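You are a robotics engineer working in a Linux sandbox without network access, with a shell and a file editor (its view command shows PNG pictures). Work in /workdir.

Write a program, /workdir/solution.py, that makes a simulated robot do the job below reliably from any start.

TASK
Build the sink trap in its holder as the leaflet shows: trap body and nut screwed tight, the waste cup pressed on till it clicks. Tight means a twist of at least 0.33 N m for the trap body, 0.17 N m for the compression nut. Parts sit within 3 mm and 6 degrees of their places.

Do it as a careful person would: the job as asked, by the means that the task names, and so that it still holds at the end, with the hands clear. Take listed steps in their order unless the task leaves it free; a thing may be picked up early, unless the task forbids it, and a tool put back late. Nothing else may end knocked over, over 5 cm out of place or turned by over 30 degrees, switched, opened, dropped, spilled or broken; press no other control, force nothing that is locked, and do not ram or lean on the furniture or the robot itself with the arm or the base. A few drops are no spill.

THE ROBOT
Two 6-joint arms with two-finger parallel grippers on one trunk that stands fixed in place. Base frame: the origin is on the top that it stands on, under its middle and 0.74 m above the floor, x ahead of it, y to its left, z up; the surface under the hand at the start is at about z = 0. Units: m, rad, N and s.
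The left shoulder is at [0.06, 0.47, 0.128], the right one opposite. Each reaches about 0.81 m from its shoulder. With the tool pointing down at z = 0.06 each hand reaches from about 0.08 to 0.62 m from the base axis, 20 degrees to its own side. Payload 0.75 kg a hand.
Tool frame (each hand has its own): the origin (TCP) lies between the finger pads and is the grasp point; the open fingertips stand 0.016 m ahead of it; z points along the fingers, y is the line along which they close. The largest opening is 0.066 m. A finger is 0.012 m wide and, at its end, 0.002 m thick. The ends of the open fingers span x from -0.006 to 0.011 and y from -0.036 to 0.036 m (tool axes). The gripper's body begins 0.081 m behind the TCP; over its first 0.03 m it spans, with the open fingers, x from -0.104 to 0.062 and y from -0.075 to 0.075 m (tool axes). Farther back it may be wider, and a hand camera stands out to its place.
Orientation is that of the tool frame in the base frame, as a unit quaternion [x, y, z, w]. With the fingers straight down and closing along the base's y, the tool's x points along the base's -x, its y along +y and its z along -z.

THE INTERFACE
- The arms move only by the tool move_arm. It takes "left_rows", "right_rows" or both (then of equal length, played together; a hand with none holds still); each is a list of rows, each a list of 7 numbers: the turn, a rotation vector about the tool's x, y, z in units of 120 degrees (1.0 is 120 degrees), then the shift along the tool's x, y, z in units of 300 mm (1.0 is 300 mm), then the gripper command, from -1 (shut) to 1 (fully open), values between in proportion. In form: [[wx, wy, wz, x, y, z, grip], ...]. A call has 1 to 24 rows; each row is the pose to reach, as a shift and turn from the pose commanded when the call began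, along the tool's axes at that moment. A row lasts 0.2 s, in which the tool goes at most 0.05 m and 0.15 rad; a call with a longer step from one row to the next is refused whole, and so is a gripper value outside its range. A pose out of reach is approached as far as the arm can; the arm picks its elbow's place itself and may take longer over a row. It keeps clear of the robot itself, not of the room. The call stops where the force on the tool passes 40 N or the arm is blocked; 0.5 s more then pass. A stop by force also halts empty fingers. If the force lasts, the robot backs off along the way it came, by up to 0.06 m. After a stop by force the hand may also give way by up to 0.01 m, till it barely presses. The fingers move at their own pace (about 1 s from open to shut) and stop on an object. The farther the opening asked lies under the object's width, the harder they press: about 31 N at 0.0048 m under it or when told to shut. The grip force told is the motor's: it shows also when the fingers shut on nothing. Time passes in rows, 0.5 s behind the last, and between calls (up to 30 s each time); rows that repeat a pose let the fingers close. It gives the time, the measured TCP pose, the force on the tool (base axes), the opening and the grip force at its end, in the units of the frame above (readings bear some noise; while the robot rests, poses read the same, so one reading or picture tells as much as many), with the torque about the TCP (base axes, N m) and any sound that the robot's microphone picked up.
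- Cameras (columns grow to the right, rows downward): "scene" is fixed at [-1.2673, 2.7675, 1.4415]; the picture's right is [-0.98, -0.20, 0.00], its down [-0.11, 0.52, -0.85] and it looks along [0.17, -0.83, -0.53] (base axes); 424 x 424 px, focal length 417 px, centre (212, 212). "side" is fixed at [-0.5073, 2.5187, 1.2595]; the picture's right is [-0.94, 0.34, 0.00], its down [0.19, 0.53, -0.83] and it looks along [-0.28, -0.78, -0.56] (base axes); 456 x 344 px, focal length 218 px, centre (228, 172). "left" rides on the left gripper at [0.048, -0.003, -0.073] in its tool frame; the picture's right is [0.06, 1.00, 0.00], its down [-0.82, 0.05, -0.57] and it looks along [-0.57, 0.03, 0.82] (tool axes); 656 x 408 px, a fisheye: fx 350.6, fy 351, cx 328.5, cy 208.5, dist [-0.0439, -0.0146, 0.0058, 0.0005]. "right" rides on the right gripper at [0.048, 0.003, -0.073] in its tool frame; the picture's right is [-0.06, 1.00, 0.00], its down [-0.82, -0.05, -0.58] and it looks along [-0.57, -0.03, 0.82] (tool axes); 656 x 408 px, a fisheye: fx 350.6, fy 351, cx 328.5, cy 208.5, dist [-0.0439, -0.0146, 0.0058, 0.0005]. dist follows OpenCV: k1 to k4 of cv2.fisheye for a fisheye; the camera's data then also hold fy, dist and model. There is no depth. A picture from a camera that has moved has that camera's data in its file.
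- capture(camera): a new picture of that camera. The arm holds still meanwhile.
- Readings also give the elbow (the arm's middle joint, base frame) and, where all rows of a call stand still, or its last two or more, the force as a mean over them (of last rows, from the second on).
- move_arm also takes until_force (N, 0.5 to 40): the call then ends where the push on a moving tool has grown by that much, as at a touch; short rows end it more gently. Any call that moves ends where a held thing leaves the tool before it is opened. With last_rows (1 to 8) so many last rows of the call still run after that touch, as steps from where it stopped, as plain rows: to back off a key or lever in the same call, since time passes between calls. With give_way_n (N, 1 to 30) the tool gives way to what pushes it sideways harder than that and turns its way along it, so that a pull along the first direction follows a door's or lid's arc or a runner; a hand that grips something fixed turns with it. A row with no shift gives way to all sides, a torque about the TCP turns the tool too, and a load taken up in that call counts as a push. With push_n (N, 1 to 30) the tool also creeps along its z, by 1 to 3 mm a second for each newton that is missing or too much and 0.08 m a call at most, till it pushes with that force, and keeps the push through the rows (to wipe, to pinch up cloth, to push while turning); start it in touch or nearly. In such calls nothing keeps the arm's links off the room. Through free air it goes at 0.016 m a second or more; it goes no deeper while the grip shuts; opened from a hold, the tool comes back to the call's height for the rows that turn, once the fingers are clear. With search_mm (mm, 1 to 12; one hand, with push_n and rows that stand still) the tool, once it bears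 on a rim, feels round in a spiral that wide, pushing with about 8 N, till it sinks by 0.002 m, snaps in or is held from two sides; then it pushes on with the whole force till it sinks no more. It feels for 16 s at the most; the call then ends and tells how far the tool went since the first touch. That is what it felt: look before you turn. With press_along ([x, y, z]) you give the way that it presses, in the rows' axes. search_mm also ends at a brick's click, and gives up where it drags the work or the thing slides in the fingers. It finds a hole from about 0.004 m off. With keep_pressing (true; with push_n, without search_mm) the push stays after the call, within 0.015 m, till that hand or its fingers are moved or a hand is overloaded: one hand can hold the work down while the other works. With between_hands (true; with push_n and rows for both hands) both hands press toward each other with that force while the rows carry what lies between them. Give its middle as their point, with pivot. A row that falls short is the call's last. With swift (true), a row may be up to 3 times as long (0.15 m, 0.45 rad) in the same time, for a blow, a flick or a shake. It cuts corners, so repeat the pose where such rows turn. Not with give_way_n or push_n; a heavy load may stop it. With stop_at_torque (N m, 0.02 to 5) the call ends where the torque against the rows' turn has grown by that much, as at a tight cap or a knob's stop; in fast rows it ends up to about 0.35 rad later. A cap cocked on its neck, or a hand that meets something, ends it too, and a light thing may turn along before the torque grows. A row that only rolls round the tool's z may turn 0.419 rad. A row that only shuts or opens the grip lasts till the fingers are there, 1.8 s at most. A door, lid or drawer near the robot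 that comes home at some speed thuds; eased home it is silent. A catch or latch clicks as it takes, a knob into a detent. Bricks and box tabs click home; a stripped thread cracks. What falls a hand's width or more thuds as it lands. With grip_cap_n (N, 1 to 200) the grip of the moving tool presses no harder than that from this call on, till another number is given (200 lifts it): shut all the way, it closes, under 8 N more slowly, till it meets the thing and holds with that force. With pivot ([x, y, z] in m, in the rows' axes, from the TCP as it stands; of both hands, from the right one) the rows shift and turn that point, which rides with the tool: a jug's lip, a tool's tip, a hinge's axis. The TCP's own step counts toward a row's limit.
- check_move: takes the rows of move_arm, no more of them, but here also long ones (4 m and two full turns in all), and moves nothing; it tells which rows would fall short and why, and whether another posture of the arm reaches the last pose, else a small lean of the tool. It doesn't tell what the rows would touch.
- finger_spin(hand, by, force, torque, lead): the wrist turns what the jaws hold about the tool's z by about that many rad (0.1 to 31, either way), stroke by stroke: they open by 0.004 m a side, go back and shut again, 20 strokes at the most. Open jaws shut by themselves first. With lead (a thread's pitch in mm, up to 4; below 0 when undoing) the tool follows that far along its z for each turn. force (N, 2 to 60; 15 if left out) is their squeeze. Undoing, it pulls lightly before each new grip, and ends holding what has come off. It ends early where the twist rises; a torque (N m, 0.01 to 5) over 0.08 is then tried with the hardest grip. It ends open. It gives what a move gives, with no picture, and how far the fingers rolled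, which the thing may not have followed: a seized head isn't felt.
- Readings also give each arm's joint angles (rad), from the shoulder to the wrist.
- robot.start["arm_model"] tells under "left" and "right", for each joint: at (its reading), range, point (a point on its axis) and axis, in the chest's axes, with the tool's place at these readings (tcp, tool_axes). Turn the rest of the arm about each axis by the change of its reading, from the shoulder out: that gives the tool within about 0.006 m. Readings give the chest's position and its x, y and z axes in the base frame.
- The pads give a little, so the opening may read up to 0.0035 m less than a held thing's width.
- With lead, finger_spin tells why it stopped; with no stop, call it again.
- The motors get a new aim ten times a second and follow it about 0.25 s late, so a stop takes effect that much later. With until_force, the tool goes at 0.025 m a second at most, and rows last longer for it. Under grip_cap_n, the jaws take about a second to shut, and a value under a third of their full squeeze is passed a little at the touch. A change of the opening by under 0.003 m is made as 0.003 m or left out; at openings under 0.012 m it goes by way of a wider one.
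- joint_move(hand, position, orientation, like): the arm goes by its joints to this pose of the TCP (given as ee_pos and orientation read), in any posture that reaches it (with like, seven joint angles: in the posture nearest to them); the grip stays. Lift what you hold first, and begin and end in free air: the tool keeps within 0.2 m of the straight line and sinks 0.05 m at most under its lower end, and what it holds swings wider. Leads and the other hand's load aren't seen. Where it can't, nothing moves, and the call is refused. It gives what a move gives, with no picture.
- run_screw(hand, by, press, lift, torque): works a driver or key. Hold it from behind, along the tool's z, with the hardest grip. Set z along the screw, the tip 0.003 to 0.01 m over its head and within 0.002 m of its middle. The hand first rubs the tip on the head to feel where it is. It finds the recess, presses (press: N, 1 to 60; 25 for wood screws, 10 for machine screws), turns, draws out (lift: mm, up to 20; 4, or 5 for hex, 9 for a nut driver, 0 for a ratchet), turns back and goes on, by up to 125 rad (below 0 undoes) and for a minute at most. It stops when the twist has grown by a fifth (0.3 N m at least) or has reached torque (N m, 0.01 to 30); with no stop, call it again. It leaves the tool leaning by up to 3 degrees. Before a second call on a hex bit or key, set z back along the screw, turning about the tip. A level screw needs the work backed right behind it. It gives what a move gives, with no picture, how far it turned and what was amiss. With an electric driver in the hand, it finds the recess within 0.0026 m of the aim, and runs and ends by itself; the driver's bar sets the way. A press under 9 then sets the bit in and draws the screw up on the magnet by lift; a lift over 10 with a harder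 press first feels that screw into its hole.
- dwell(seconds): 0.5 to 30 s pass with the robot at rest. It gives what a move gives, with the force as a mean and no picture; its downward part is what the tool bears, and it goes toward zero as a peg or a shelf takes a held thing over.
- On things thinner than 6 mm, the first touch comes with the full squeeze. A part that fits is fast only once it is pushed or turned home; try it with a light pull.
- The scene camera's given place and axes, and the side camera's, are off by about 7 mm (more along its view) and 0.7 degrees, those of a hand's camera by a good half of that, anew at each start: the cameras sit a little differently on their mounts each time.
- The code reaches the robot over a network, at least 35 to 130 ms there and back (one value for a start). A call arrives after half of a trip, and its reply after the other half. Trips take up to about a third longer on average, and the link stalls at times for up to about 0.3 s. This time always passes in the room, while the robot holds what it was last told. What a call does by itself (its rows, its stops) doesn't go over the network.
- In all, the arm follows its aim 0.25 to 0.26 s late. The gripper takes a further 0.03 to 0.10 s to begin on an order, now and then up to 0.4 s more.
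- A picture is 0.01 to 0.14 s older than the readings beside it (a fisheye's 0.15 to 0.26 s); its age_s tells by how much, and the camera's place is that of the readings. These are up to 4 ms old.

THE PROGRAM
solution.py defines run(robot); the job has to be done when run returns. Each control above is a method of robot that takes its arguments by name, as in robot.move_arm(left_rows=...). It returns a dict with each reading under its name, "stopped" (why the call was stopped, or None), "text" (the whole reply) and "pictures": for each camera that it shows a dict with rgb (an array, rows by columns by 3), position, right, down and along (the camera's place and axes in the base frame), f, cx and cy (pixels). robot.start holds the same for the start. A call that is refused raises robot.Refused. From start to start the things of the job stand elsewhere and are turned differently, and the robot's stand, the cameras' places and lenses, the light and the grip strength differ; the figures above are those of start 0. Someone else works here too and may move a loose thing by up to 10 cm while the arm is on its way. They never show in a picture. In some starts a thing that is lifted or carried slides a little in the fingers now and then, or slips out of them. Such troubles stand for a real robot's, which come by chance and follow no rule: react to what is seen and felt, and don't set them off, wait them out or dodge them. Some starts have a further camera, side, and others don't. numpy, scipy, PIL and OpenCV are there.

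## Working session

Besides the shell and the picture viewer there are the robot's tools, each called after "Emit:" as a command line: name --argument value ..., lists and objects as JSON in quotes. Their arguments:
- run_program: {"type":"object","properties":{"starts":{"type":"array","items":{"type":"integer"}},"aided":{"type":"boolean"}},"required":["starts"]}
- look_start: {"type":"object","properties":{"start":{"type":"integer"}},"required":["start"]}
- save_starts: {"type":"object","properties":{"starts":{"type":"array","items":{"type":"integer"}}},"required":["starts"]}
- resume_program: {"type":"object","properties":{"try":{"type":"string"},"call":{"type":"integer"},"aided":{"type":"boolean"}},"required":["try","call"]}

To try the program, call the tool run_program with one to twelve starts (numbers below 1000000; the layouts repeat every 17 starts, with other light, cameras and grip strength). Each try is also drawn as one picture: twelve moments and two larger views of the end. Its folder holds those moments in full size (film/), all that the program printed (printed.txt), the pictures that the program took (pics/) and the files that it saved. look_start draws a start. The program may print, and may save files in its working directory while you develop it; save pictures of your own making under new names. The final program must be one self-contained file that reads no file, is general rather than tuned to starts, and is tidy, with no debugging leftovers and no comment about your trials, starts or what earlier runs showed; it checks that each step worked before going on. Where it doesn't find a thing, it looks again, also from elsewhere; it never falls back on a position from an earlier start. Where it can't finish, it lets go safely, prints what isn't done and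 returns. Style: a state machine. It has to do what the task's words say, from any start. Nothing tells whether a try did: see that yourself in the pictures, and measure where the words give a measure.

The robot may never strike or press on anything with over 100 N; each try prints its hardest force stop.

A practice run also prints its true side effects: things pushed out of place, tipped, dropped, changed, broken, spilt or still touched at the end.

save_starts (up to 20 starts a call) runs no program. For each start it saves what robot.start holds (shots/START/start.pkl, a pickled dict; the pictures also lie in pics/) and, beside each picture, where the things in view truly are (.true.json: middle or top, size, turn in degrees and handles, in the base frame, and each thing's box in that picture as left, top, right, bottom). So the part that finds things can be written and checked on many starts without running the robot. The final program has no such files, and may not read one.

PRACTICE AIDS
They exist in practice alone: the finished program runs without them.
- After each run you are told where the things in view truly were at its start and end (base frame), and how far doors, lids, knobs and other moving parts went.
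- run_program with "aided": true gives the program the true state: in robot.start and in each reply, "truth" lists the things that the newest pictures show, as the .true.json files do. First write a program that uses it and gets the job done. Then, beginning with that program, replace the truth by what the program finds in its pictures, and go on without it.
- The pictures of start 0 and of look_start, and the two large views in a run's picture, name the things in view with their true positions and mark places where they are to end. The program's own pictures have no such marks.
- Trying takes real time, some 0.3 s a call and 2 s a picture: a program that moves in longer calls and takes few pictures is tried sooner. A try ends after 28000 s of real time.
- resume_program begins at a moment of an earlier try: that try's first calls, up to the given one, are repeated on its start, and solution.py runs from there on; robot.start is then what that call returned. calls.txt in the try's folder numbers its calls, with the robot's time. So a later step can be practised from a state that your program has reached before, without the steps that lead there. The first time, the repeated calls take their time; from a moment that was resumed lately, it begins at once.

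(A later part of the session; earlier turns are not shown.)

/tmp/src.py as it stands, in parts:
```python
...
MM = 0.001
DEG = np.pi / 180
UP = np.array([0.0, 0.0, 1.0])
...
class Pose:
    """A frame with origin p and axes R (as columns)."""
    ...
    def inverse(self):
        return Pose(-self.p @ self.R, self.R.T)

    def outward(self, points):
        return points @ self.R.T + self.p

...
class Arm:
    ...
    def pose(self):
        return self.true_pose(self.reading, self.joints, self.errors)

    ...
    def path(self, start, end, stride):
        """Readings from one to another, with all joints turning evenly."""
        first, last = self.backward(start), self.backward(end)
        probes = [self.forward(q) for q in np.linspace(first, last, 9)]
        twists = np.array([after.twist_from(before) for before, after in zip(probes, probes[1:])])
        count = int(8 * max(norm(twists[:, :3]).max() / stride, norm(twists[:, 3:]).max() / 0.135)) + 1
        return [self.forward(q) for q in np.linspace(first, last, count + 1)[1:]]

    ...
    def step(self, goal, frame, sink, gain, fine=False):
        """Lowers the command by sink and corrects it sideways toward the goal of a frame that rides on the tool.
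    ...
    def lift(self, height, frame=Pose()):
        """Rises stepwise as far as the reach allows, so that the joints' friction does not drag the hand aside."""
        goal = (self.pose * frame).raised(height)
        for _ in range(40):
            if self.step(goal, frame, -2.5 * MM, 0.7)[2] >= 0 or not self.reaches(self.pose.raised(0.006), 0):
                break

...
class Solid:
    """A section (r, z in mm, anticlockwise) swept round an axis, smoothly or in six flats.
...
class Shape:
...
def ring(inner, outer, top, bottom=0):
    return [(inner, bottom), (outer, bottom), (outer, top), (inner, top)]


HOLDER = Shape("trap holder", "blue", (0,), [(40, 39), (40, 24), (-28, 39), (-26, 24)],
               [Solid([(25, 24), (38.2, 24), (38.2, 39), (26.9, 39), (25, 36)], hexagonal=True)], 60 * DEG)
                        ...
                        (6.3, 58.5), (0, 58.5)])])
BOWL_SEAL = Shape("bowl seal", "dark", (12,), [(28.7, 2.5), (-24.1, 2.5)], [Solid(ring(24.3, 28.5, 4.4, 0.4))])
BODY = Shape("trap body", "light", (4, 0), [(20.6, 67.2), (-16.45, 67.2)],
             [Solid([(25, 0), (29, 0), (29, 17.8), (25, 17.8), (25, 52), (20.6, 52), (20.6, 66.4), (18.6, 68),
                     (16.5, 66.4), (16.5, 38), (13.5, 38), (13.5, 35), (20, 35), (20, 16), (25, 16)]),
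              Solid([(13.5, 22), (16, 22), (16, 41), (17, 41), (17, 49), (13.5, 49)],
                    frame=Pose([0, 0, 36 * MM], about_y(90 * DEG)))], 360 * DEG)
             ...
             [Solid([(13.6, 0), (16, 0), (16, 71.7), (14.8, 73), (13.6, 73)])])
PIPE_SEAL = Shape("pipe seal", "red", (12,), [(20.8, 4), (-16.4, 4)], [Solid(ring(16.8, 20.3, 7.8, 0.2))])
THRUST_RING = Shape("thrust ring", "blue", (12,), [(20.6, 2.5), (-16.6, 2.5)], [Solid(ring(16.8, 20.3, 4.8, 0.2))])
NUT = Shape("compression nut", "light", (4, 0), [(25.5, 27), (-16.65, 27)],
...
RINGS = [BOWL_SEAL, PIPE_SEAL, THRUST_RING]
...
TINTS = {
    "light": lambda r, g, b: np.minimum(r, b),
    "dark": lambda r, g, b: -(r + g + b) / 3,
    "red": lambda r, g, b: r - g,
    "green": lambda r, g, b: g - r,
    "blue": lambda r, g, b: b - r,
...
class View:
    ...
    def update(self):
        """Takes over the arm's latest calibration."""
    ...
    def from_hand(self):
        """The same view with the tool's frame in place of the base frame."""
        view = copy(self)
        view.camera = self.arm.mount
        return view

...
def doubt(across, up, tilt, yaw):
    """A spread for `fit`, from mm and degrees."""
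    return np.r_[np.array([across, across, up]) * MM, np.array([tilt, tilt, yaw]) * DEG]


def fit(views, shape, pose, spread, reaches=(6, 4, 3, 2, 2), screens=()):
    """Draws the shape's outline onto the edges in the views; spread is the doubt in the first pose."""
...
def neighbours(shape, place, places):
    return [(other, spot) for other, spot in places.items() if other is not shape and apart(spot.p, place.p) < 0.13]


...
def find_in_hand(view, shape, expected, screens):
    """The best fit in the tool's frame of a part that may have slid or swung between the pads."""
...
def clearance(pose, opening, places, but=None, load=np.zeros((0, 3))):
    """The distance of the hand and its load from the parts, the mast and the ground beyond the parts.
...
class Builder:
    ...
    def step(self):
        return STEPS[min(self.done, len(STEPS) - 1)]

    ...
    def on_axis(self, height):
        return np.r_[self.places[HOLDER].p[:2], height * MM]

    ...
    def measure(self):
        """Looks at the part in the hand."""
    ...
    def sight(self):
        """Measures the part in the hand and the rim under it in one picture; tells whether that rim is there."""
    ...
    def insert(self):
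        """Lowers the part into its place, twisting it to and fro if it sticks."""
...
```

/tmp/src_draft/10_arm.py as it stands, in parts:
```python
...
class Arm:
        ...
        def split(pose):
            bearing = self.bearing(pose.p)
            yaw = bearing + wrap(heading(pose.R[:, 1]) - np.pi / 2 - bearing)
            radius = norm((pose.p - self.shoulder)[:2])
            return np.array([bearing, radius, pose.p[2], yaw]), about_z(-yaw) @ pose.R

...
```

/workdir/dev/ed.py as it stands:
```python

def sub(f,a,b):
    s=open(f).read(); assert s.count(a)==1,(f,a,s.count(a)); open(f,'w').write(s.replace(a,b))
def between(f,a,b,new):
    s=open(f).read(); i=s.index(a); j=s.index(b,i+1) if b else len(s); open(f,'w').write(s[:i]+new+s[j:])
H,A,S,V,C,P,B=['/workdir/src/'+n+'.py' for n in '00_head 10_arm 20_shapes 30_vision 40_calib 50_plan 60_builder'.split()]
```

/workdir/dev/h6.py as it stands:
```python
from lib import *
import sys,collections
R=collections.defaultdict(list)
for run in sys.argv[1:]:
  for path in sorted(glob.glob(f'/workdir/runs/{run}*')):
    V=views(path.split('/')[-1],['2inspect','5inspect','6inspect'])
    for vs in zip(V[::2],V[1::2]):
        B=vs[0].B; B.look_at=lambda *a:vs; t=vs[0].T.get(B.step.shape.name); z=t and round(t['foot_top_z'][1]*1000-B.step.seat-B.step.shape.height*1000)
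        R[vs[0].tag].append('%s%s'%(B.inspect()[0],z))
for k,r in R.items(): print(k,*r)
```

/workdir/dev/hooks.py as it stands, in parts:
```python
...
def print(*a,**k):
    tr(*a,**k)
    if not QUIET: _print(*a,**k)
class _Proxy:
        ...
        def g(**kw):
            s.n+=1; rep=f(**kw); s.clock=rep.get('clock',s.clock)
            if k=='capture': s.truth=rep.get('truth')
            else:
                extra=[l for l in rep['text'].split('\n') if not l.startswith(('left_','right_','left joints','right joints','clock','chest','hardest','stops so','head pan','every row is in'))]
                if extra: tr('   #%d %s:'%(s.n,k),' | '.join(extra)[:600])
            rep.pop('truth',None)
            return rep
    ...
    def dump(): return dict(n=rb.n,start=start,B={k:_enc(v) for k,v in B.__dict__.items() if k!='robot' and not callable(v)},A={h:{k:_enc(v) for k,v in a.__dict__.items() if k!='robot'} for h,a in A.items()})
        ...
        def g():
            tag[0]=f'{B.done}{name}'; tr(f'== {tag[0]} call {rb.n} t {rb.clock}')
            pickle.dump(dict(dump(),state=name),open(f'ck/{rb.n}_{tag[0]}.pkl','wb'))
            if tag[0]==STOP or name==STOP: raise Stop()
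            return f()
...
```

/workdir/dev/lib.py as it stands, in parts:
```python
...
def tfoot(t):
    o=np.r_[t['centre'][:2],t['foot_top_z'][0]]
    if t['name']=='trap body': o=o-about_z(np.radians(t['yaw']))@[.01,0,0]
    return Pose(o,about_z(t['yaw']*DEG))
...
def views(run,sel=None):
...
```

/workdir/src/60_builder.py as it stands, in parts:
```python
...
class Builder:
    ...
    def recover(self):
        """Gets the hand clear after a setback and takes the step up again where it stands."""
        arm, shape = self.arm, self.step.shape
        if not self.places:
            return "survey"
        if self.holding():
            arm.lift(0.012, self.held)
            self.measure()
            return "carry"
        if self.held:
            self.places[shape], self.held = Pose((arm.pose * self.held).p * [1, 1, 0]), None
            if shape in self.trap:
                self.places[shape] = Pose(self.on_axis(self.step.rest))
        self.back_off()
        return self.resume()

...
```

```bash
cd /workdir/dev && nproc && cat > h10.py <<'E'
from lib import *
import sys,collections
from multiprocessing import Pool
OLD=dict(TINTS); ex=lambda a,b:300*(a-b)/(a+b+60)
NEW=dict(OLD,blue=lambda r,g,b:ex(b,r),red=lambda r,g,b:ex(r,g))
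def mk(sh,i,o,h,c,d): return Shape(sh.name,sh.tint,(12,),sh.marks,[Solid([(i,d),(i+d,0),(o-c,0),(o,c),(o,h-c),(o-c,h),(i+d,h),(i,h-d)])])
CH={THRUST_RING:mk(THRUST_RING,16.8,20.5,5,.8,.8),PIPE_SEAL:mk(PIPE_SEAL,16.9,20.5,8,.5,.8)}
RINGS+=list(CH.values())
def job(path):
    cv2.setNumThreads(1); out=[]
    for v in views(path.split('/')[-1],lambda d:d['tag'] in('5pick','5align','5centre','6pick','6align','6centre')):
        B=v.B; sh=B.step.shape; t=v.T.get(sh.name)
        if not B.held or not t: continue
        hand=B.arm.pose.inverse(); scr=[(s, hand * B.places[s]) for s in B.stack]
        r=[]
        for T,s in((OLD,sh),(OLD,CH[sh]),(NEW,CH[sh])):
            TINTS.update(T); g=find_in_hand(v,s,B.held,scr); P=B.arm.pose*g.pose
            c=P.outward(sh.height/2*UP); r.append([g.support,P.tilt/DEG-t['tilt'],*((c-np.r_[t['centre'][:2],np.mean(t['foot_top_z'])])/MM)])
        out.append((v.run,v.n,v.tag,np.array(r)))
    return out
if __name__=='__main__':
    P=[p for r in sys.argv[1:] for p in sorted(glob.glob(f'/workdir/runs/{r}*'))]
    R=sum(Pool(4).map(job,P),[])
    pickle.dump(R,open('/tmp/h10.pkl','wb'))
    for tag in sorted({r[2] for r in R}):
        A=np.array([r[3] for r in R if r[2]==tag]); print(tag,len(A))
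        for k in range(3): print('   sup',np.percentile(A[:,k,0],[0,10,50]).round(2),'tilt',np.percentile(abs(A[:,k,1]),[50,90,100]).round(1),'mean',A[:,k,2:].mean(0).round(1),'sd',A[:,k,2:].std(0).round(1),'max',abs(A[:,k,2:]).max(0).round(1))
E
OMP_NUM_THREADS=1 OPENBLAS_NUM_THREADS=1 python h10.py 039 043 044
```

```text
2
5align 23
   sup [0.62 0.65 0.76] tilt [1.9 2.7 3. ] mean [ 1.3  0.2 -0.8] sd [3.6 2.5 0.6] max [8.2 5.  1.8]
   sup [0.68 0.75 0.83] tilt [0.4 1.  1.2] mean [ 1.4  0.2 -1. ] sd [3.6 2.6 0.6] max [8.2 4.9 1.9]
   sup [0.7  0.74 0.8 ] tilt [0.6 1.4 1.7] mean [ 1.4  0.4 -1.1] sd [3.6 2.6 0.6] max [8.3 4.9 2. ]
5centre 40
   sup [0.59 0.63 0.72] tilt [2.2 2.9 4. ] mean [ 2.1 -0.1 -0.9] sd [3.5 2.4 0.5] max [7.5 5.  2.1]
   sup [0.71 0.74 0.81] tilt [0.6 1.1 1.3] mean [ 2.1 -0.1 -1.1] sd [3.6 2.4 0.5] max [7.5 5.1 2. ]
   sup [0.73 0.77 0.84] tilt [0.6 1.3 1.7] mean [ 2.2  0.  -1.2] sd [3.6 2.4 0.5] max [7.5 5.  2.4]
5pick 23
   sup [0.67 0.68 0.8 ] tilt [0.6 1.2 1.8] mean [ 1.3 -0.1 -0.5] sd [3.5 2.8 0.4] max [7.8 6.6 1.1]
   sup [0.82 0.83 0.86] tilt [0.2 0.6 0.7] mean [ 1.4 -0.2 -0.6] sd [3.6 2.8 0.4] max [7.6 6.5 1.5]
   sup [0.78 0.79 0.82] tilt [0.4 0.7 0.8] mean [ 1.3 -0.2 -0.5] sd [3.5 2.8 0.5] max [7.4 6.5 1.3]
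6align 22
   sup [0.43 0.46 0.57] tilt [1.3 2.4 4. ] mean [ 1.5  0.5 -1.1] sd [3.7 2.7 0.5] max [9.1 5.9 2.3]
   sup [0.62 0.67 0.72] tilt [0.6 0.9 1.1] mean [ 1.1 -0.2 -0.3] sd [3.7 2.4 0.6] max [7.9 6.  1.2]
   sup [0.51 0.59 0.68] tilt [0.6 1.  1.2] mean [ 1.  -0.1 -0.2] sd [3.7 2.4 0.5] max [8.  5.9 0.9]
6pick 22
   sup [0.46 0.56 0.6 ] tilt [1.1 2.  2.3] mean [ 1.7  0.1 -1.1] sd [3.6 2.2 0.5] max [7.8 5.6 2.1]
   sup [0.64 0.71 0.76] tilt [0.6 1.3 1.4] mean [ 1.3  0.1 -0.6] sd [3.5 2.2 0.6] max [6.8 5.4 1.6]
   sup [0.68 0.71 0.77] tilt [0.4 1.2 1.3] mean [ 1.2  0.1 -0.5] sd [3.6 2.2 0.5] max [6.9 5.3 1.4]
```

```bash
cd /workdir/dev && cat > h11.py <<'E'
from lib import *
import sys
for k,sh in (('2',BOWL_SEAL),):
 for tag in 'align','inspect','locate':
    V=[v for r in('039_start10','039_start11','044_start14') for v in views(r,[k+tag]) if tag!='inspect' or v.T.get(sh.name,{}).get('tilt',9)<3][::1 if tag=='align' else 2][:10]
    def fits(s):
        if tag=='align': return [(fit([v.from_hand()], s, v.B.held, doubt(3, 3, 5, 5), (4, 2, 2)),v.B.held) for v in V]
        P=[v.B.places[sh] if tag=='locate' else Pose(v.B.on_axis(v.B.step.seat)) for v in V]
        return [(fit([v], s, p, doubt(3, 1, .01, .01), (6,4, 2, 2),neighbours(sh,p,v.B.places) if tag=='inspect' else ()),p) for v,p in zip(V,P)]
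    def mk(x):
        i,o,c,d=x;h=5; return Shape('x',sh.tint,(12,),sh.marks,[Solid([(i,d),(i+d,0),(o-c,0),(o,c),(o,h-c),(o-c,h),(i+d,h),(i,h-d)])])
    score=lambda s:np.mean([f.support for f,_ in fits(s)])
    x=np.array([24.3,28.6,.8,.8]); best=score(mk(x))
    for d in(.3,.3,.15):
        for j in range(4):
            for sg in(1,-1):
                y=x.copy(); y[j]+=sg*d
                s=score(mk(y))
                if s>best: best,x=s,y; break
    print(sh.name,tag,x.round(2),round(score(sh),2),round(best,2),(np.median([f.pose.p-p.p for f,p in fits(mk(x))],axis=0)/MM).round(1))
E
python h11.py
```

```text
bowl seal align [24.6 28.6  0.5  0.8] 0.65 0.75 [-0.   0.   0.6]
bowl seal inspect [24.3  28.3   0.35  0.95] 0.74 0.8 [-0.   0.1 -0.4]
bowl seal locate [24.6  28.9   0.65  1.1 ] 0.78 0.85 [ 0.3 -1.3 -2. ]
```

```bash
cd /workdir/dev && cat > /tmp/e.py <<'E'
import sys; sys.path.insert(0,'/workdir/dev')
from ed import *
sub(S,'''HOLDER = Shape(''','''def washer(inner, outer, top, bevel=0.7):
    return [(inner, bevel), (inner + bevel, 0), (outer - bevel, 0), (outer, bevel),
            (outer, top - bevel), (outer - bevel, top), (inner + bevel, top), (inner, top - bevel)]


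HOLDER = Shape(''')
sub(S,'Solid(ring(24.3, 28.5, 4.4, 0.4))','Solid(washer(24.5, 28.6, 5))')
sub(S,'Solid(ring(16.8, 20.3, 7.8, 0.2))','Solid(washer(16.8, 20.5, 8))')
sub(S,'Solid(ring(16.8, 20.3, 4.8, 0.2))','Solid(washer(16.8, 20.5, 5))')
E
python /tmp/e.py; cat > h10.py <<'E'
from lib import *
import sys,collections
from multiprocessing import Pool
def job(path):
    cv2.setNumThreads(1); out=[]
    for v in views(path.split('/')[-1],lambda d:d['tag'][0] in sys.argv[1] and d['tag'][1:] in('pick','align','centre')):
        B=v.B; sh=B.step.shape; t=v.T.get(sh.name)
        if not B.held or not t: continue
        hand=B.arm.pose.inverse(); scr=[(s, hand * B.places[s]) for s in B.stack]
        g=find_in_hand(v,sh,B.held,scr); P=B.arm.pose*g.pose; o=v.T.get(B.step.onto.name)
        c=P.outward(sh.height/2*UP+[.01*(sh is BODY),0,0]); e=c-np.r_[t['centre'][:2],np.mean(t['foot_top_z'])]
        if o and 'pick' not in v.tag:
            B.arm.look=lambda:v; B.sight(); e[:2]-=B.goal.p[:2]-tfoot(o).p[:2]
        out.append((v.run,v.n,v.tag,np.array([g.support,P.tilt/DEG-t['tilt'],*(e/MM)])))
    return out
if __name__=='__main__':
    P=[p for r in sys.argv[2:] for p in sorted(glob.glob(f'/workdir/runs/{r}*'))]
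    R=sum(Pool(2).map(job,P),[])
    pickle.dump(R,open('/tmp/h10.pkl','wb'))
    for tag in sorted({r[2] for r in R}):
        A=np.array([r[3] for r in R if r[2]==tag])
        print(tag,len(A),'sup',np.percentile(A[:,0],[0,10,50]).round(2),'tilt',np.percentile(abs(A[:,1]),[50,90,100]).round(1),'mean',A[:,2:].mean(0).round(1),'sd',A[:,2:].std(0).round(1),'max',abs(A[:,2:]).max(0).round(1))
E
export OMP_NUM_THREADS=1 OPENBLAS_NUM_THREADS=1; python h10.py 0123456789 039 043 044; python h6.py 039 043 044
```

```text
0align 24 sup [0.72 0.73 0.79] tilt [0.4 0.7 0.7] mean [ 0.2 -0.  -0.6] sd [0.8 0.7 0.4] max [1.7 1.6 1.4]
0pick 25 sup [0.67 0.74 0.79] tilt [0.3 0.7 0.8] mean [ 2.3 -0.8 -0.7] sd [4.3 3.5 0.4] max [9.4 7.7 1.8]
1align 24 sup [0.65 0.72 0.77] tilt [1.2 1.8 2. ] mean [-0.5  0.9  1.7] sd [0.7 0.7 0.5] max [2.2 2.4 2.5]
1pick 24 sup [0.66 0.75 0.8 ] tilt [0.3 1.2 1.7] mean [1.4 0.4 1.4] sd [3.8 3.4 0.5] max [8.2 8.3 2.5]
2align 24 sup [0.69 0.71 0.76] tilt [0.8 1.6 1.8] mean [ 0.4  0.1 -0.9] sd [0.8 0.6 0.4] max [2.5 1.3 1.9]
2centre 32 sup [0.54 0.73 0.86] tilt [0.6 1.2 4.2] mean [ 0.4  0.  -0.9] sd [0.7 0.7 0.3] max [2.4 1.7 1.9]
2pick 24 sup [0.81 0.9  0.93] tilt [0.4 0.8 0.9] mean [ 1.9 -0.4 -0.8] sd [3.6 3.  0.4] max [7.8 7.2 2. ]
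3align 23 sup [0.43 0.45 0.47] tilt [0.3 0.7 1.1] mean [ 0.5  0.  -0.5] sd [0.9 0.8 0.4] max [2.  2.2 1.1]
3pick 25 sup [0.42 0.46 0.49] tilt [0.5 0.7 1. ] mean [ 1.8 -0.1 -0.3] sd [4.2 2.5 0.9] max [9.2 5.8 2.3]
4align 23 sup [0.56 0.58 0.73] tilt [0.5 0.7 1.2] mean [-0.   0.1  0. ] sd [0.9 0.8 0.5] max [2.4 1.9 1. ]
4pick 23 sup [0.44 0.55 0.66] tilt [0.3 0.6 1. ] mean [ 1.3 -0.6  0.1] sd [3.5 3.  0.5] max [7.4 7.3 0.9]
5align 23 sup [0.66 0.73 0.81] tilt [0.9 1.6 1.8] mean [-0.1  0.5 -0.7] sd [1.  0.7 0.6] max [3.1 1.7 1.6]
5centre 40 sup [0.69 0.73 0.79] tilt [1.2 1.8 2.2] mean [-0.   0.5 -0.8] sd [0.7 0.6 0.5] max [1.5 1.9 1.8]
5pick 23 sup [0.8  0.81 0.84] tilt [0.2 0.7 0.7] mean [ 1.2 -0.2 -0.4] sd [3.6 2.8 0.5] max [7.4 6.5 1.2]
6align 22 sup [0.61 0.64 0.7 ] tilt [0.8 1.  1.1] mean [-0.2  0.1 -0.4] sd [0.9 0.7 0.6] max [3.1 1.6 1.1]
6pick 22 sup [0.66 0.73 0.78] tilt [0.7 1.3 1.5] mean [ 1.4  0.1 -0.7] sd [3.5 2.2 0.6] max [7.  5.4 1.6]
7align 18 sup [0.58 0.62 0.67] tilt [0.3 0.6 0.6] mean [-0.   0.2 -0.2] sd [0.8 0.6 0.4] max [1.7 1.  0.8]
7pick 23 sup [0.53 0.54 0.68] tilt [0.4 0.8 1.2] mean [ 0.5 -0.3 -0.6] sd [3.6 2.1 0.6] max [6.5 5.5 1.8]
8align 18 sup [0.47 0.49 0.57] tilt [0.6 1.  1.2] mean [-0.2 -0.8  0.7] sd [0.8 0.9 0.4] max [1.7 2.4 1.5]
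8pick 18 sup [0.54 0.55 0.63] tilt [0.5 0.9 1.1] mean [ 0.5 -0.4  0.7] sd [3.2 3.  0.5] max [5.9 6.8 1.5]
9align 18 sup [0.4  0.44 0.52] tilt [0.5 1.3 1.8] mean [0.5 0.5 0. ] sd [0.9 0.8 0.6] max [2.1 2.8 1.2]
9pick 18 sup [0.37 0.4  0.46] tilt [0.4 1.2 1.4] mean [ 1.4 -0.3 -0.1] sd [3.3 2.6 0.5] max [7.  6.2 1.3]
2inspect l0 u18 l0 u19 l0 l0 l0 u17 p13 l0 l0 l0 l0 l0 u18 l0 l0 l0 l0 u18 l0 u18 l0 l0 l0 l0 u17 l0 u17 l0 l0 l0 u17 p15 l0
5inspect u41 l0 l0 p39 l0 l0 u42 p38 l0 l0 l0 l0 u39 l0 u43 l0 l0 u44 u43 p40 l0 l0 l0 l0 u43 p37 l0 u42 l0 p36 l0 u41 p39 l0 l0 l0 l0 l0 u39 p38 l0 u43 l0 l0 l0 l0
6inspect l0 l0 l0 l0 l0 l0 l0 l0 l0 l0 l0 l0 l0 l0 l0 l0 l0 f-152 f-152 s-152 l0 l0 l0 l0
```

```bash
cd /workdir && cat c.sh e.sh; grep -v '^      s' runs/045_start138/trace.txt | cut -c1-220 | head -50
```

```text
#!/bin/bash
# c.sh RUN [regex of steps] : compact trace
python3 - "$@" <<'P'
import sys,glob,re
pat=sys.argv[2] if len(sys.argv)>2 else '.'
drop=sys.argv[3] if len(sys.argv)>3 else 'zzz'
for f in sorted(glob.glob(f'/workdir/runs/{sys.argv[1]}*/trace.txt')):
    print('\n#####',f.split('/')[-2],end=''); cur=None; L=[l.strip() for l in open(f)]
    for i,l in enumerate(L):
        if l.startswith(('s ','view ')): continue
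        m=re.match(r'== (\d+)(\w+) call (\d+)',l)
        if m:
            if m[1]!=cur and re.fullmatch(pat,m[1]): print(f'\n[{m[1]}]',end='')
            cur=m[1]; l=f'{m[2][:3].upper()}{m[3]}'
        if l.startswith('tighten'): w=l.split(); l=w[3]
        if l.startswith('held'):
            w=l.replace('[',' ').replace(']',' ').split(); t=[float(x) for x in w[3:9]]
            if max(map(abs,t[:3]))<1.7 and max(map(abs,t[3:5]))<3: l='h'+w[2].lstrip('0')
        if cur and re.fullmatch(pat,cur) and not re.match(drop,l):
            l=re.sub(r'\[[^\]]*\]',lambda m:'['+' '.join('%g'%round(float(x),1) for x in m[0][1:-1].split())+']' if re.fullmatch(r'[-\d\. e\[\]+]+',m[0]) else m[0],l)
            print(' '+re.sub(r'\b0\.','.',l)[:200].replace('; the commanded pose is now the measured one',''),end='')
print()
P
#!/bin/bash
# e.sh RUN : only the unusual events
python3 - "$@" <<'P'
import sys,glob,re
for f in sorted(glob.glob(f'/workdir/runs/{sys.argv[1]}*/trace.txt')):
    out=[]; tag=''; last=''
    for l in open(f):
        l=l.strip(); m=re.match(r'== (\d+)(\w+) call (\d+)',l)
        if m: tag=m[1]+m[2][:4]+m[3]; end=m[2]; continue
        w=l.replace('[',' ').replace(']',' ').split()
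        if not w or w[0] in('s','view','straddle','hard','tighten','turned') or l.startswith('trap holder ') or 'torque grew' in l or 'snap' in l: continue
        x=[float(t) for t in w[1:] if re.fullmatch(r'-?[\d.]+(e.\d+)?',t)]
        if w[0]=='held' and tag[1:5]=='inse' and x[1]<.35: continue
        if w[0]=='inspect' and x[0]>.4 and tag[0] in '17' and max(map(abs,x[2:4]))<2.5: continue
        if w[0]=='held' and x[1]>.33 and max(map(abs,x[2:5]))<3 and max(map(abs,x[5:7]))<8: continue
        if w[0]=='locate' and x[0]>.48 and max(map(abs,x[2:5]))<3: continue
        if w[0]=='pick' and x[1]>.45 and max(map(abs,x[3:6]))<2: continue
        if w[0]=='target' and (x[1]<=45 or x[0]<=.5 or x[0]>.4 and max(map(abs,x[2:5]))<1.8): continue
        if w[0]=='miss' and max(map(abs,x[:2]))<2 and x[2]<2.5: continue
        if w[0]=='inspect' and x[0]>.48 and max(map(abs,x[2:4]))<2.5: continue
        if w[0]=='stroke' and max(map(abs,x[:2]))<4 and abs(x[2])<7: continue
        if w[0]=='axis' and x[0]>.45 and max(map(abs,x[2:4]))<2.5: continue
        if w[0]=='held' and tag[:5] in('1inse','6inse') and x[4]>6: continue
        if w[0]=='inspect' and tag[0] in '25' and x[0]<.5: continue
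        if w[0]=='locate' and x[0]>.44 and max(map(abs,x[2:4]))<3: continue
        if l.startswith('The sink'): continue
        if w[0]=='press' and x[0]<3.5: continue
        l=re.sub(r'\[[^\]]*\]',lambda m:'['+' '.join('%g'%round(float(x),1) for x in m[0][1:-1].split())+']' if re.fullmatch(r'[-\d\. e\[\]+]+',m[0]) else m[0],l)
        out.append((f'<{tag}> ' if tag!=last else '')+re.sub(r'\b0\.','.',l).replace('; the commanded pose is now the measured one','').replace(' move_arm:','')[:130]); last=tag
    print('#####',f.split('/')[-2],tag,' '.join(out)[:int(sys.argv[2]) if len(sys.argv)>2 else 1000])
P
== 6align call 682 t 0
   view 683 [('t pipe', [0.412, 0.073], [0.114, 0.187], 0, -77.0), ('t ring', [0.411, 0.074], [0.193, 0.2], 3, -50.0)]
held 0.0386 0.61 [-3.32  0.22  3.22  0.1   5.63 -0.1 ]
target 0.54 68 [-0.   -0.11 -0.12]
== 6carry call 683 t 0
== 6align call 685 t 867.1
   view 686 [('t pipe', [0.412, 0.073], [0.114, 0.187], 0, -77.0), ('t ring', [0.408, 0.07], [0.193, 0.2], 3, -50.0)]
held 0.0386 0.6 [-0.57 -0.13  1.04 -0.16 -0.21  0.13]
target 0.42 66 [ 0.1  -0.04  0.04]
== 6centre call 686 t 867.1
   view 697 [('t pipe', [0.412, 0.073], [0.114, 0.187], 0, -77.0), ('t ring', [0.409, 0.067], [0.189, 0.196], 2, -50.0)]
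held 0.0386 0.59 [-0.01  0.05  0.04  0.04 -0.03 -0.03]
target 0.56 57 [ 0.03 -0.04 -0.04]
miss [1.44 0.34 1.03] 0.9 3.5
   view 709 [('t pipe', [0.412, 0.073], [0.114, 0.187], 0, -77.0), ('t ring', [0.409, 0.068], [0.19, 0.197], 2, -50.0)]
held 0.0386 0.6 [ 0.03 -0.02 -0.04 -0.    0.    0.  ]
target 0.56 57 [ 0.1  -0.17 -0.16]
miss [0.41 0.9  1.92] 1.7 3.2
== 6insert call 709 t 885.2
   view 729 [('t pipe', [0.411, 0.072], [0.114, 0.187], 0, -77.0), ('t ring', [0.408, 0.067], [0.174, 0.196], 20, -47.0)]
held 0.0386 0.54 [  2.67   0.06  -3.86  -0.92 -21.21   0.46]
miss [-2.37 -3.76  1.69] 22
thrust ring, insert: it missed the rim
== 6recover call 729 t 901.4
   view 745 [('t pipe', [0.411, 0.071], [0.114, 0.188], 1, -79.0), ('t ring', [0.408, 0.067], [0.188, 0.21], 20, -47.0)]
held 0.0386 0.55 [ 0.29  0.1  -0.85  0.    0.14 -0.  ]
== 6carry call 745 t 914.2
== 6regrip call 745 t 914.2
putdown [ 447.55 -148.83    3.97]
== 6locate call 766 t 935.9
   view 768 [('t pipe', [0.542, 0.057], [0.004, 0.049], 91, 7.0), ('t ring', [0.453, -0.151], [0.004, 0.009], 0, -36.0)]
   view 770 [('t pipe', [0.542, 0.057], [0.004, 0.049], 91, 7.0), ('t ring', [0.453, -0.151], [0.004, 0.009], 0, -36.0)]
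locate 0.56 182 [ 0.05 -1.42 -0.24  0.   -0.   -0.  ] 58
== 6pick call 770 t 942.2
   view 772 [('t pipe', [0.542, 0.057], [0.004, 0.049], 91, 7.0), ('t ring', [0.453, -0.151], [0.004, 0.009], 0, -36.0)]
pick right lean 35 0.58 91 [ 0.22  0.52 -0.  ]
   view 791 [('t pipe', [0.542, 0.057], [0.004, 0.049], 91, 7.0), ('t ring', [0.449, -0.156], [0.022, 0.027], 1, -35.0)]
held 0.0382 0.47 [-1.2  -1.23  1.18 -0.89 -1.07  0.59]
== 6carry call 791 t 965.0
== 6align call 793 t 970.9
   view 794 [('t pipe', [0.542, 0.057], [0.004, 0.049], 91, 7.0), ('t ring', [0.41, 0.075], [0.197, 0.204], 2, 43.0)]
held 0.0382 0.48 [ 0.09  0.14  0.24  0.07 -0.17 -0.05]
target 0.12 65 [ 1.66 -2.96 -1.8 ]
putdown [ 447.61 -150.25    3.73]
== 6find_trap call 812 t 990.6
   view 815 [('t pipe', [0.542, 0.057], [0.004, 0.049], 91, 7.0), ('t ring', [0.453, -0.154], [0.004, 0.009], 0, 55.0)]
   view 817 [('t pipe', [0.542, 0.057], [0.004, 0.049], 91, 7.0), ('t ring', [0.453, -0.154], [0.004, 0.009], 0, 55.0)]
trap 0.76 [ 0.86 -1.66 -0.27] -0.21971905015133086
== 6locate call 817 t 1000.3
   view 820 [('t pipe', [0.542, 0.057], [0.004, 0.049], 91, 7.0), ('t ring', [0.453, -0.154], [0.004, 0.009], 0, 55.0)]
```

```bash
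cd /workdir/dev && cat > /tmp/e.py <<'E'
import sys; sys.path.insert(0,'/workdir/dev')
from ed import *
sub(B,'''            arm.lift(0.012, self.held)
            self.measure()
''','''            room = clearance(arm.pose, arm.gap, self.places, shape, self.load)
            for _ in range(6):
                if clearance(arm.pose, arm.gap, self.places, shape, self.load) < 0.012:
                    arm.lift(0.012, self.held)
            self.measure()
''')
sub(B,'''            room = clearance(arm.pose, arm.gap, self.places, shape, self.load)
''','')
E
python /tmp/e.py; cd ..; ./mk.py
```

```text
(no output)
```

Emit:
run_program --starts '[138,150,151,152,153,154,155,156]' --aided true

```text
start 138: the program ran to its end; ended at 1337 s after 1120 calls; force stops 0; side effects: none; picture: runs/046_start138/film.png
truly, at the start (base frame, m): trap holder middle [0.412, 0.072, 0.02], turned 140.0 degrees; trap bowl middle [0.43, 0.395, 0.035], turned -90.0 degrees; sediment catcher middle [0.43, 0.275, 0.034], turned -90.0 degrees; bowl seal middle [0.345, 0.275, 0.015], turned -90.0 degrees; inlet pipe middle [0.453, -0.15, 0.041], turned -96.0 degrees; pipe seal middle [0.368, -0.141, 0.016], turned -96.0 degrees; thrust ring middle [0.289, -0.132, 0.015], turned -96.0 degrees; strainer basket middle [0.364, -0.251, 0.02], turned -96.0 degrees; trap body middle [0.326, 0.405, 0.038], turned -131.0 degrees; compression nut middle [0.26, -0.261, 0.018], turned 118.0 degrees; waste cup middle [0.441, -0.259, 0.024], turned -96.0 degrees; black parts tray middle [0.366, -0.206, 0.008], turned -96.0 degrees; grey parts tray middle [0.355, 0.335, 0.008], turned -90.0 degrees; sink trap leaflet middle [0.649, 0.003, 0.133], turned -91.0 degrees
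truly, at the end (base frame, m): trap holder middle [0.412, 0.072, 0.02], turned 140.0 degrees; trap bowl middle [0.412, 0.072, 0.056], turned -163.0 degrees; bowl seal middle [0.411, 0.072, 0.073], turned -136.0 degrees; inlet pipe middle [0.412, 0.072, 0.15], turned -77.0 degrees; strainer basket middle [0.411, 0.071, 0.208], turned -46.0 degrees; trap body middle [0.422, 0.072, 0.11], turned 1.0 degrees; compression nut middle [0.412, 0.072, 0.147], turned -4.0 degrees; waste cup middle [0.412, 0.072, 0.191], turned -39.0 degrees; grey parts tray middle [0.355, 0.335, 0.008], turned -90.0 degrees; black parts tray middle [0.366, -0.206, 0.008], turned -96.0 degrees; yellow t-shirt middle [0.448, -0.525, 0.036], its own corners (two of the hem, then the upper outer ends) [[0.413, -0.469, 0.006], [0.427, -0.509, 0.006], [0.398, -0.604, 0.009], [0.541, -0.488, 0.005]], the middle of its top edge [0.494, -0.605, 0.013], 25% lying open; washing basket middle [0.46, -0.518, 0.038], turned -180.0 degrees
END 10finish 1120

start 150: the program ran to its end; ended at 1494 s after 1260 calls; force stops 0; side effects: none; picture: runs/046_start150/film.png
truly, at the start (base frame, m): trap holder middle [0.339, 0.05, 0.02], turned -115.0 degrees; trap bowl middle [0.4, 0.378, 0.035], turned -93.0 degrees; sediment catcher middle [0.395, 0.258, 0.034], turned -93.0 degrees; bowl seal middle [0.31, 0.262, 0.015], turned -93.0 degrees; inlet pipe middle [0.385, -0.15, 0.041], turned -90.0 degrees; pipe seal middle [0.3, -0.15, 0.016], turned -90.0 degrees; thrust ring middle [0.22, -0.15, 0.015], turned -90.0 degrees; strainer basket middle [0.307, -0.26, 0.02], turned -90.0 degrees; trap body middle [0.24, 0.489, 0.034], turned -40.0 degrees; compression nut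 middle [0.147, -0.249, 0.014], turned 20.0 degrees; waste cup middle [0.385, -0.26, 0.024], turned -90.0 degrees; grey parts tray middle [0.323, 0.321, 0.008], turned -93.0 degrees; black parts tray middle [0.305, -0.215, 0.008], turned -90.0 degrees; sink trap leaflet middle [0.604, 0.075, 0.133], turned -86.0 degrees
truly, at the end (base frame, m): trap holder middle [0.339, 0.05, 0.02], turned -116.0 degrees; trap bowl middle [0.339, 0.05, 0.056], turned -58.0 degrees; bowl seal middle [0.339, 0.049, 0.073], turned -141.0 degrees; inlet pipe middle [0.339, 0.05, 0.15], turned -74.0 degrees; strainer basket middle [0.339, 0.049, 0.208], turned -22.0 degrees; trap body middle [0.343, 0.059, 0.11], turned 66.0 degrees; compression nut middle [0.339, 0.05, 0.147], turned -101.0 degrees; waste cup middle [0.339, 0.05, 0.191], turned -31.0 degrees; grey parts tray middle [0.323, 0.321, 0.008], turned -93.0 degrees; yellow t-shirt middle [0.398, -0.526, 0.036], its own corners (two of the hem, then the upper outer ends) [[0.362, -0.47, 0.006], [0.377, -0.509, 0.006], [0.348, -0.604, 0.009], [0.491, -0.488, 0.005]], the middle of its top edge [0.443, -0.605, 0.013], 25% lying open; black parts tray middle [0.305, -0.215, 0.008], turned -90.0 degrees; washing basket middle [0.41, -0.518, 0.038], turned 180.0 degrees; sink trap leaflet middle [0.604, 0.075, 0.133], turned -86.0 degrees
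truly, parts that move: mailer front wall turns from 90 (shut) to 0 (open) degrees: 0 at the start, 0 to 0 on the way, 0 at the end
END 10finish 1260

start 151: the program ran to its end; ended at 1140 s after 1004 calls; force stops 0; side effects: none; picture: runs/046_start151/film.png
truly, at the start (base frame, m): trap holder middle [0.384, 0.018, 0.02], turned 17.0 degrees; trap bowl middle [0.418, 0.346, 0.035], turned -87.0 degrees; sediment catcher middle [0.424, 0.226, 0.034], turned -87.0 degrees; bowl seal middle [0.339, 0.222, 0.015], turned -87.0 degrees; inlet pipe middle [0.435, -0.2, 0.041], turned -90.0 degrees; pipe seal middle [0.35, -0.2, 0.016], turned -90.0 degrees; thrust ring middle [0.27, -0.2, 0.015], turned -90.0 degrees; strainer basket middle [0.357, -0.31, 0.02], turned -90.0 degrees; trap body middle [0.329, 0.348, 0.038], turned -125.0 degrees; compression nut middle [0.181, -0.355, 0.014], turned 67.0 degrees; waste cup middle [0.435, -0.31, 0.024], turned -90.0 degrees; grey parts tray middle [0.346, 0.282, 0.008], turned -87.0 degrees; black parts tray middle [0.355, -0.265, 0.008], turned -90.0 degrees; sink trap leaflet middle [0.65, -0.034, 0.133], turned -95.0 degrees
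truly, at the end (base frame, m): trap holder middle [0.384, 0.018, 0.02], turned 17.0 degrees; trap bowl middle [0.366, -0.091, 0.028], turned 94.0 degrees; bowl seal middle [0.349, -0.091, 0.028], turned 94.0 degrees; inlet pipe middle [0.229, -0.104, 0.022], turned 90.0 degrees; strainer basket middle [0.357, -0.31, 0.02], turned -90.0 degrees; trap body middle [0.313, -0.104, 0.026], turned -86.0 degrees; compression nut middle [0.27, -0.097, 0.028], turned -86.0 degrees; waste cup middle [0.435, -0.31, 0.024], turned -90.0 degrees; grey parts tray middle [0.346, 0.282, 0.008], turned -87.0 degrees; black parts tray middle [0.355, -0.265, 0.008], turned -90.0 degrees; yellow t-shirt middle [0.448, -0.575, 0.036], its own corners (two of the hem, then the upper outer ends) [[0.413, -0.519, 0.006], [0.427, -0.559, 0.006], [0.398, -0.654, 0.009], [0.541, -0.538, 0.005]], the middle of its top edge [0.494, -0.655, 0.013], 25% lying open; washing basket middle [0.46, -0.568, 0.038], turned -180.0 degrees
END 7give_up 1004

start 152: the program ran to its end; ended at 1227 s after 1010 calls; force stops 0; side effects: none; picture: runs/046_start152/film.png
truly, at the start (base frame, m): trap holder middle [0.277, -0.029, 0.02], turned 152.0 degrees; trap bowl middle [0.424, 0.288, 0.035], turned -91.0 degrees; sediment catcher middle [0.421, 0.168, 0.034], turned -91.0 degrees; bowl seal middle [0.336, 0.17, 0.015], turned -91.0 degrees; inlet pipe middle [0.384, -0.253, 0.041], turned -97.0 degrees; pipe seal middle [0.299, -0.242, 0.016], turned -97.0 degrees; thrust ring middle [0.22, -0.232, 0.015], turned -97.0 degrees; strainer basket middle [0.293, -0.352, 0.02], turned -97.0 degrees; trap body middle [0.289, 0.38, 0.034], turned -81.0 degrees; compression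 nut middle [0.216, -0.343, 0.018], turned -97.0 degrees; waste cup middle [0.37, -0.362, 0.024], turned -97.0 degrees; black parts tray middle [0.296, -0.307, 0.008], turned -97.0 degrees; grey parts tray middle [0.347, 0.23, 0.008], turned -91.0 degrees; sink trap leaflet middle [0.604, -0.017, 0.133], turned -87.0 degrees; yellow t-shirt middle [0.398, -0.626, 0.036], its own corners (two of the hem, then the upper outer ends) [[0.362, -0.57, 0.006], [0.377, -0.609, 0.006], [0.348, -0.704, 0.009], [0.491, -0.588, 0.005]], the middle of its top edge [0.443, -0.705, 0.013], 25% lying open; washing basket middle [0.41, -0.618, 0.038], turned 180.0 degrees
truly, at the end (base frame, m): trap holder middle [0.277, -0.029, 0.02], turned 151.0 degrees; trap bowl middle [0.277, -0.029, 0.056], turned -91.0 degrees; bowl seal middle [0.278, -0.029, 0.073], turned -148.0 degrees; inlet pipe middle [0.277, -0.029, 0.15], turned -115.0 degrees; pipe seal middle [0.277, -0.029, 0.148], turned -45.0 degrees; thrust ring middle [0.278, -0.029, 0.154], turned -43.0 degrees; strainer basket middle [0.278, -0.03, 0.208], turned -17.0 degrees; trap body middle [0.285, -0.022, 0.11], turned 42.0 degrees; waste cup middle [0.277, -0.029, 0.191], turned -112.0 degrees; black parts tray middle [0.296, -0.307, 0.008], turned -97.0 degrees; grey parts tray middle [0.347, 0.23, 0.008], turned -91.0 degrees; yellow t-shirt middle [0.398, -0.626, 0.036], its own corners (two of the hem, then the upper outer ends) [[0.362, -0.57, 0.006], [0.377, -0.609, 0.006], [0.348, -0.704, 0.009], [0.491, -0.588, 0.005]], the middle of its top edge [0.443, -0.705, 0.013], 25% lying open; washing basket middle [0.41, -0.618, 0.038], turned 180.0 degrees
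END 10finish 1010

start 153: the program ran to its end; ended at 1179 s after 1171 calls; force stops 0; side effects: none; picture: runs/046_start153/film.png
truly, at the start (base frame, m): trap holder middle [0.346, 0.06, 0.02], turned 132.0 degrees; trap bowl middle [0.364, 0.399, 0.035], turned -82.0 degrees; sediment catcher middle [0.382, 0.281, 0.034], turned -82.0 degrees; bowl seal middle [0.298, 0.268, 0.015], turned -82.0 degrees; inlet pipe middle [0.385, -0.15, 0.041], turned -90.0 degrees; pipe seal middle [0.3, -0.15, 0.016], turned -90.0 degrees; thrust ring middle [0.22, -0.15, 0.015], turned -90.0 degrees; strainer basket middle [0.307, -0.26, 0.02], turned -90.0 degrees; trap body middle [0.249, 0.405, 0.038], turned 146.0 degrees; compression nut middle [0.23, -0.26, 0.018], turned -90.0 degrees; waste cup middle [0.385, -0.26, 0.024], turned -90.0 degrees; black parts tray middle [0.305, -0.215, 0.008], turned -90.0 degrees; grey parts tray middle [0.299, 0.329, 0.008], turned -82.0 degrees; sink trap leaflet middle [0.598, 0.106, 0.133], turned -94.0 degrees
truly, at the end (base frame, m): trap holder middle [0.346, 0.06, 0.02], turned 132.0 degrees; trap bowl middle [0.345, 0.06, 0.056], turned -170.0 degrees; bowl seal middle [0.345, 0.06, 0.073], turned -126.0 degrees; pipe seal middle [0.345, 0.059, 0.148], turned -29.0 degrees; thrust ring middle [0.22, -0.15, 0.015], turned -31.0 degrees; strainer basket middle [0.307, -0.26, 0.02], turned -90.0 degrees; trap body middle [0.347, 0.051, 0.11], turned -78.0 degrees; compression nut middle [0.23, -0.26, 0.018], turned -90.0 degrees; waste cup middle [0.385, -0.26, 0.024], turned -90.0 degrees; grey parts tray middle [0.299, 0.329, 0.008], turned -82.0 degrees; yellow t-shirt middle [0.398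, -0.526, 0.036], its own corners (two of the hem, then the upper outer ends) [[0.362, -0.47, 0.006], [0.377, -0.509, 0.006], [0.348, -0.604, 0.009], [0.491, -0.488, 0.005]], the middle of its top edge [0.443, -0.605, 0.013], 25% lying open; black parts tray middle [0.305, -0.215, 0.008], turned -90.0 degrees; washing basket middle [0.41, -0.518, 0.038], turned 180.0 degrees; sink trap leaflet middle [0.598, 0.106, 0.133], turned -94.0 degrees
truly, parts that move: mailer front wall turns from 90 (shut) to 0 (open) degrees: 0 at the start, 0 to 0 on the way, 0 at the end
END 6give_up 1171

start 154: the program ran to its end; ended at 1227 s after 1091 calls; force stops 0; side effects: none; picture: runs/046_start154/film.png
truly, at the start (base frame, m): trap holder middle [0.288, -0.024, 0.02], turned -105.0 degrees; trap bowl middle [0.337, 0.299, 0.035], turned -89.0 degrees; sediment catcher middle [0.34, 0.179, 0.034], turned -89.0 degrees; bowl seal middle [0.255, 0.177, 0.015], turned -89.0 degrees; inlet pipe middle [0.328, -0.262, 0.041], turned -88.0 degrees; pipe seal middle [0.243, -0.264, 0.016], turned -88.0 degrees; thrust ring middle [0.163, -0.267, 0.015], turned -88.0 degrees; strainer basket middle [0.254, -0.374, 0.02], turned -88.0 degrees; trap body middle [0.205, 0.382, 0.034], turned -59.0 degrees; compression nut middle [0.163, -0.365, 0.018], turned -77.0 degrees; waste cup middle [0.332, -0.372, 0.024], turned -88.0 degrees; sink trap leaflet middle [0.541, 0.075, 0.133], turned -97.0 degrees; grey parts tray middle [0.263, 0.237, 0.008], turned -89.0 degrees; black parts tray middle [0.25, -0.329, 0.008], turned -88.0 degrees
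truly, at the end (base frame, m): trap holder middle [0.288, -0.024, 0.02], turned -105.0 degrees; trap bowl middle [0.288, -0.024, 0.056], turned -48.0 degrees; sediment catcher middle [0.288, -0.025, 0.071], turned -80.0 degrees; bowl seal middle [0.288, -0.025, 0.073], turned -144.0 degrees; inlet pipe middle [0.289, -0.025, 0.15], turned -110.0 degrees; pipe seal middle [0.289, -0.024, 0.148], turned -41.0 degrees; thrust ring middle [0.289, -0.024, 0.154], turned -44.0 degrees; trap body middle [0.291, -0.015, 0.11], turned 73.0 degrees; compression nut middle [0.288, -0.024, 0.147], turned 112.0 degrees; waste cup middle [0.289, -0.025, 0.191], turned 0.0 degrees; black parts tray middle [0.25, -0.329, 0.008], turned -88.0 degrees; grey parts tray middle [0.263, 0.237, 0.008], turned -89.0 degrees; yellow t-shirt middle [0.348, -0.625, 0.036], its own corners (two of the hem, then the upper outer ends) [[0.313, -0.57, 0.006], [0.327, -0.609, 0.006], [0.299, -0.704, 0.009], [0.441, -0.588, 0.005]], the middle of its top edge [0.394, -0.705, 0.013], 25% lying open; washing basket middle [0.36, -0.618, 0.038], turned -180.0 degrees; sink trap leaflet middle [0.541, 0.075, 0.133], turned -97.0 degrees
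END 10finish 1091

start 155: the program ran to its end; ended at 1318 s after 1154 calls; force stops 0; side effects: none; picture: runs/046_start155/film.png
truly, at the start (base frame, m): trap holder middle [0.412, 0.072, 0.02], turned 140.0 degrees; trap bowl middle [0.43, 0.395, 0.035], turned -90.0 degrees; sediment catcher middle [0.43, 0.275, 0.034], turned -90.0 degrees; bowl seal middle [0.345, 0.275, 0.015], turned -90.0 degrees; inlet pipe middle [0.453, -0.15, 0.041], turned -96.0 degrees; pipe seal middle [0.368, -0.141, 0.016], turned -96.0 degrees; thrust ring middle [0.289, -0.132, 0.015], turned -96.0 degrees; strainer basket middle [0.364, -0.251, 0.02], turned -96.0 degrees; trap body middle [0.326, 0.405, 0.038], turned -131.0 degrees; compression nut middle [0.26, -0.261, 0.018], turned 118.0 degrees; waste cup middle [0.441, -0.259, 0.024], turned -96.0 degrees; black parts tray middle [0.366, -0.206, 0.008], turned -96.0 degrees; grey parts tray middle [0.355, 0.335, 0.008], turned -90.0 degrees; sink trap leaflet middle [0.649, 0.003, 0.133], turned -91.0 degrees
truly, at the end (base frame, m): trap holder middle [0.412, 0.072, 0.02], turned 140.0 degrees; trap bowl middle [0.412, 0.072, 0.056], turned -163.0 degrees; bowl seal middle [0.412, 0.071, 0.073], turned -135.0 degrees; inlet pipe middle [0.412, 0.071, 0.15], turned -79.0 degrees; strainer basket middle [0.411, 0.071, 0.208], turned -45.0 degrees; trap body middle [0.422, 0.072, 0.11], turned 5.0 degrees; compression nut middle [0.412, 0.072, 0.147], turned -1.0 degrees; waste cup middle [0.412, 0.071, 0.191], turned -39.0 degrees; grey parts tray middle [0.355, 0.335, 0.008], turned -90.0 degrees; black parts tray middle [0.366, -0.206, 0.008], turned -96.0 degrees; yellow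 t-shirt middle [0.448, -0.525, 0.036], its own corners (two of the hem, then the upper outer ends) [[0.413, -0.469, 0.006], [0.427, -0.509, 0.006], [0.398, -0.604, 0.009], [0.541, -0.488, 0.005]], the middle of its top edge [0.494, -0.605, 0.013], 25% lying open; washing basket middle [0.46, -0.518, 0.038], turned -180.0 degrees
END 10finish 1154

start 156: the program ran to its end; ended at 1455 s after 1155 calls; force stops 0; side effects: none; picture: runs/046_start156/film.png
truly, at the start (base frame, m): trap holder middle [0.193, 0.081, 0.02], turned -179.0 degrees; trap bowl middle [0.353, 0.37, 0.035], turned -95.0 degrees; sediment catcher middle [0.342, 0.251, 0.034], turned -95.0 degrees; bowl seal middle [0.258, 0.258, 0.015], turned -95.0 degrees; inlet pipe middle [0.321, -0.151, 0.041], turned -87.0 degrees; pipe seal middle [0.236, -0.156, 0.016], turned -87.0 degrees; thrust ring middle [0.156, -0.161, 0.015], turned -87.0 degrees; strainer basket middle [0.25, -0.265, 0.02], turned -87.0 degrees; trap body middle [0.222, 0.355, 0.038], turned 69.0 degrees; compression nut middle [0.173, -0.27, 0.018], turned -87.0 degrees; waste cup middle [0.328, -0.261, 0.024], turned -87.0 degrees; sink trap leaflet middle [0.531, 0.103, 0.133], turned -90.0 degrees; grey parts tray middle [0.273, 0.317, 0.008], turned -95.0 degrees; black parts tray middle [0.245, -0.221, 0.008], turned -87.0 degrees
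truly, at the end (base frame, m): trap holder middle [0.193, 0.081, 0.02], turned -179.0 degrees; trap bowl middle [0.193, 0.081, 0.056], turned -61.0 degrees; bowl seal middle [0.193, 0.081, 0.073], turned 1.0 degrees; inlet pipe middle [0.193, 0.08, 0.15], turned -63.0 degrees; strainer basket middle [0.193, 0.08, 0.208], turned -11.0 degrees; trap body middle [0.184, 0.077, 0.11], turned -157.0 degrees; compression nut middle [0.193, 0.081, 0.147], turned 168.0 degrees; waste cup middle [0.193, 0.08, 0.191], turned -4.0 degrees; grey parts tray middle [0.273, 0.317, 0.008], turned -95.0 degrees; yellow t-shirt middle [0.348, -0.525, 0.036], its own corners (two of the hem, then the upper outer ends) [[0.313, -0.47, 0.006], [0.327, -0.509, 0.006], [0.298, -0.604, 0.009], [0.441, -0.488, 0.005]], the middle of its top edge [0.394, -0.605, 0.013], 25% lying open; washing basket middle [0.36, -0.518, 0.038], turned -180.0 degrees; black parts tray middle [0.245, -0.221, 0.008], turned -87.0 degrees; sink trap leaflet middle [0.531, 0.103, 0.133], turned -90.0 degrees
END 10finish 1155
```

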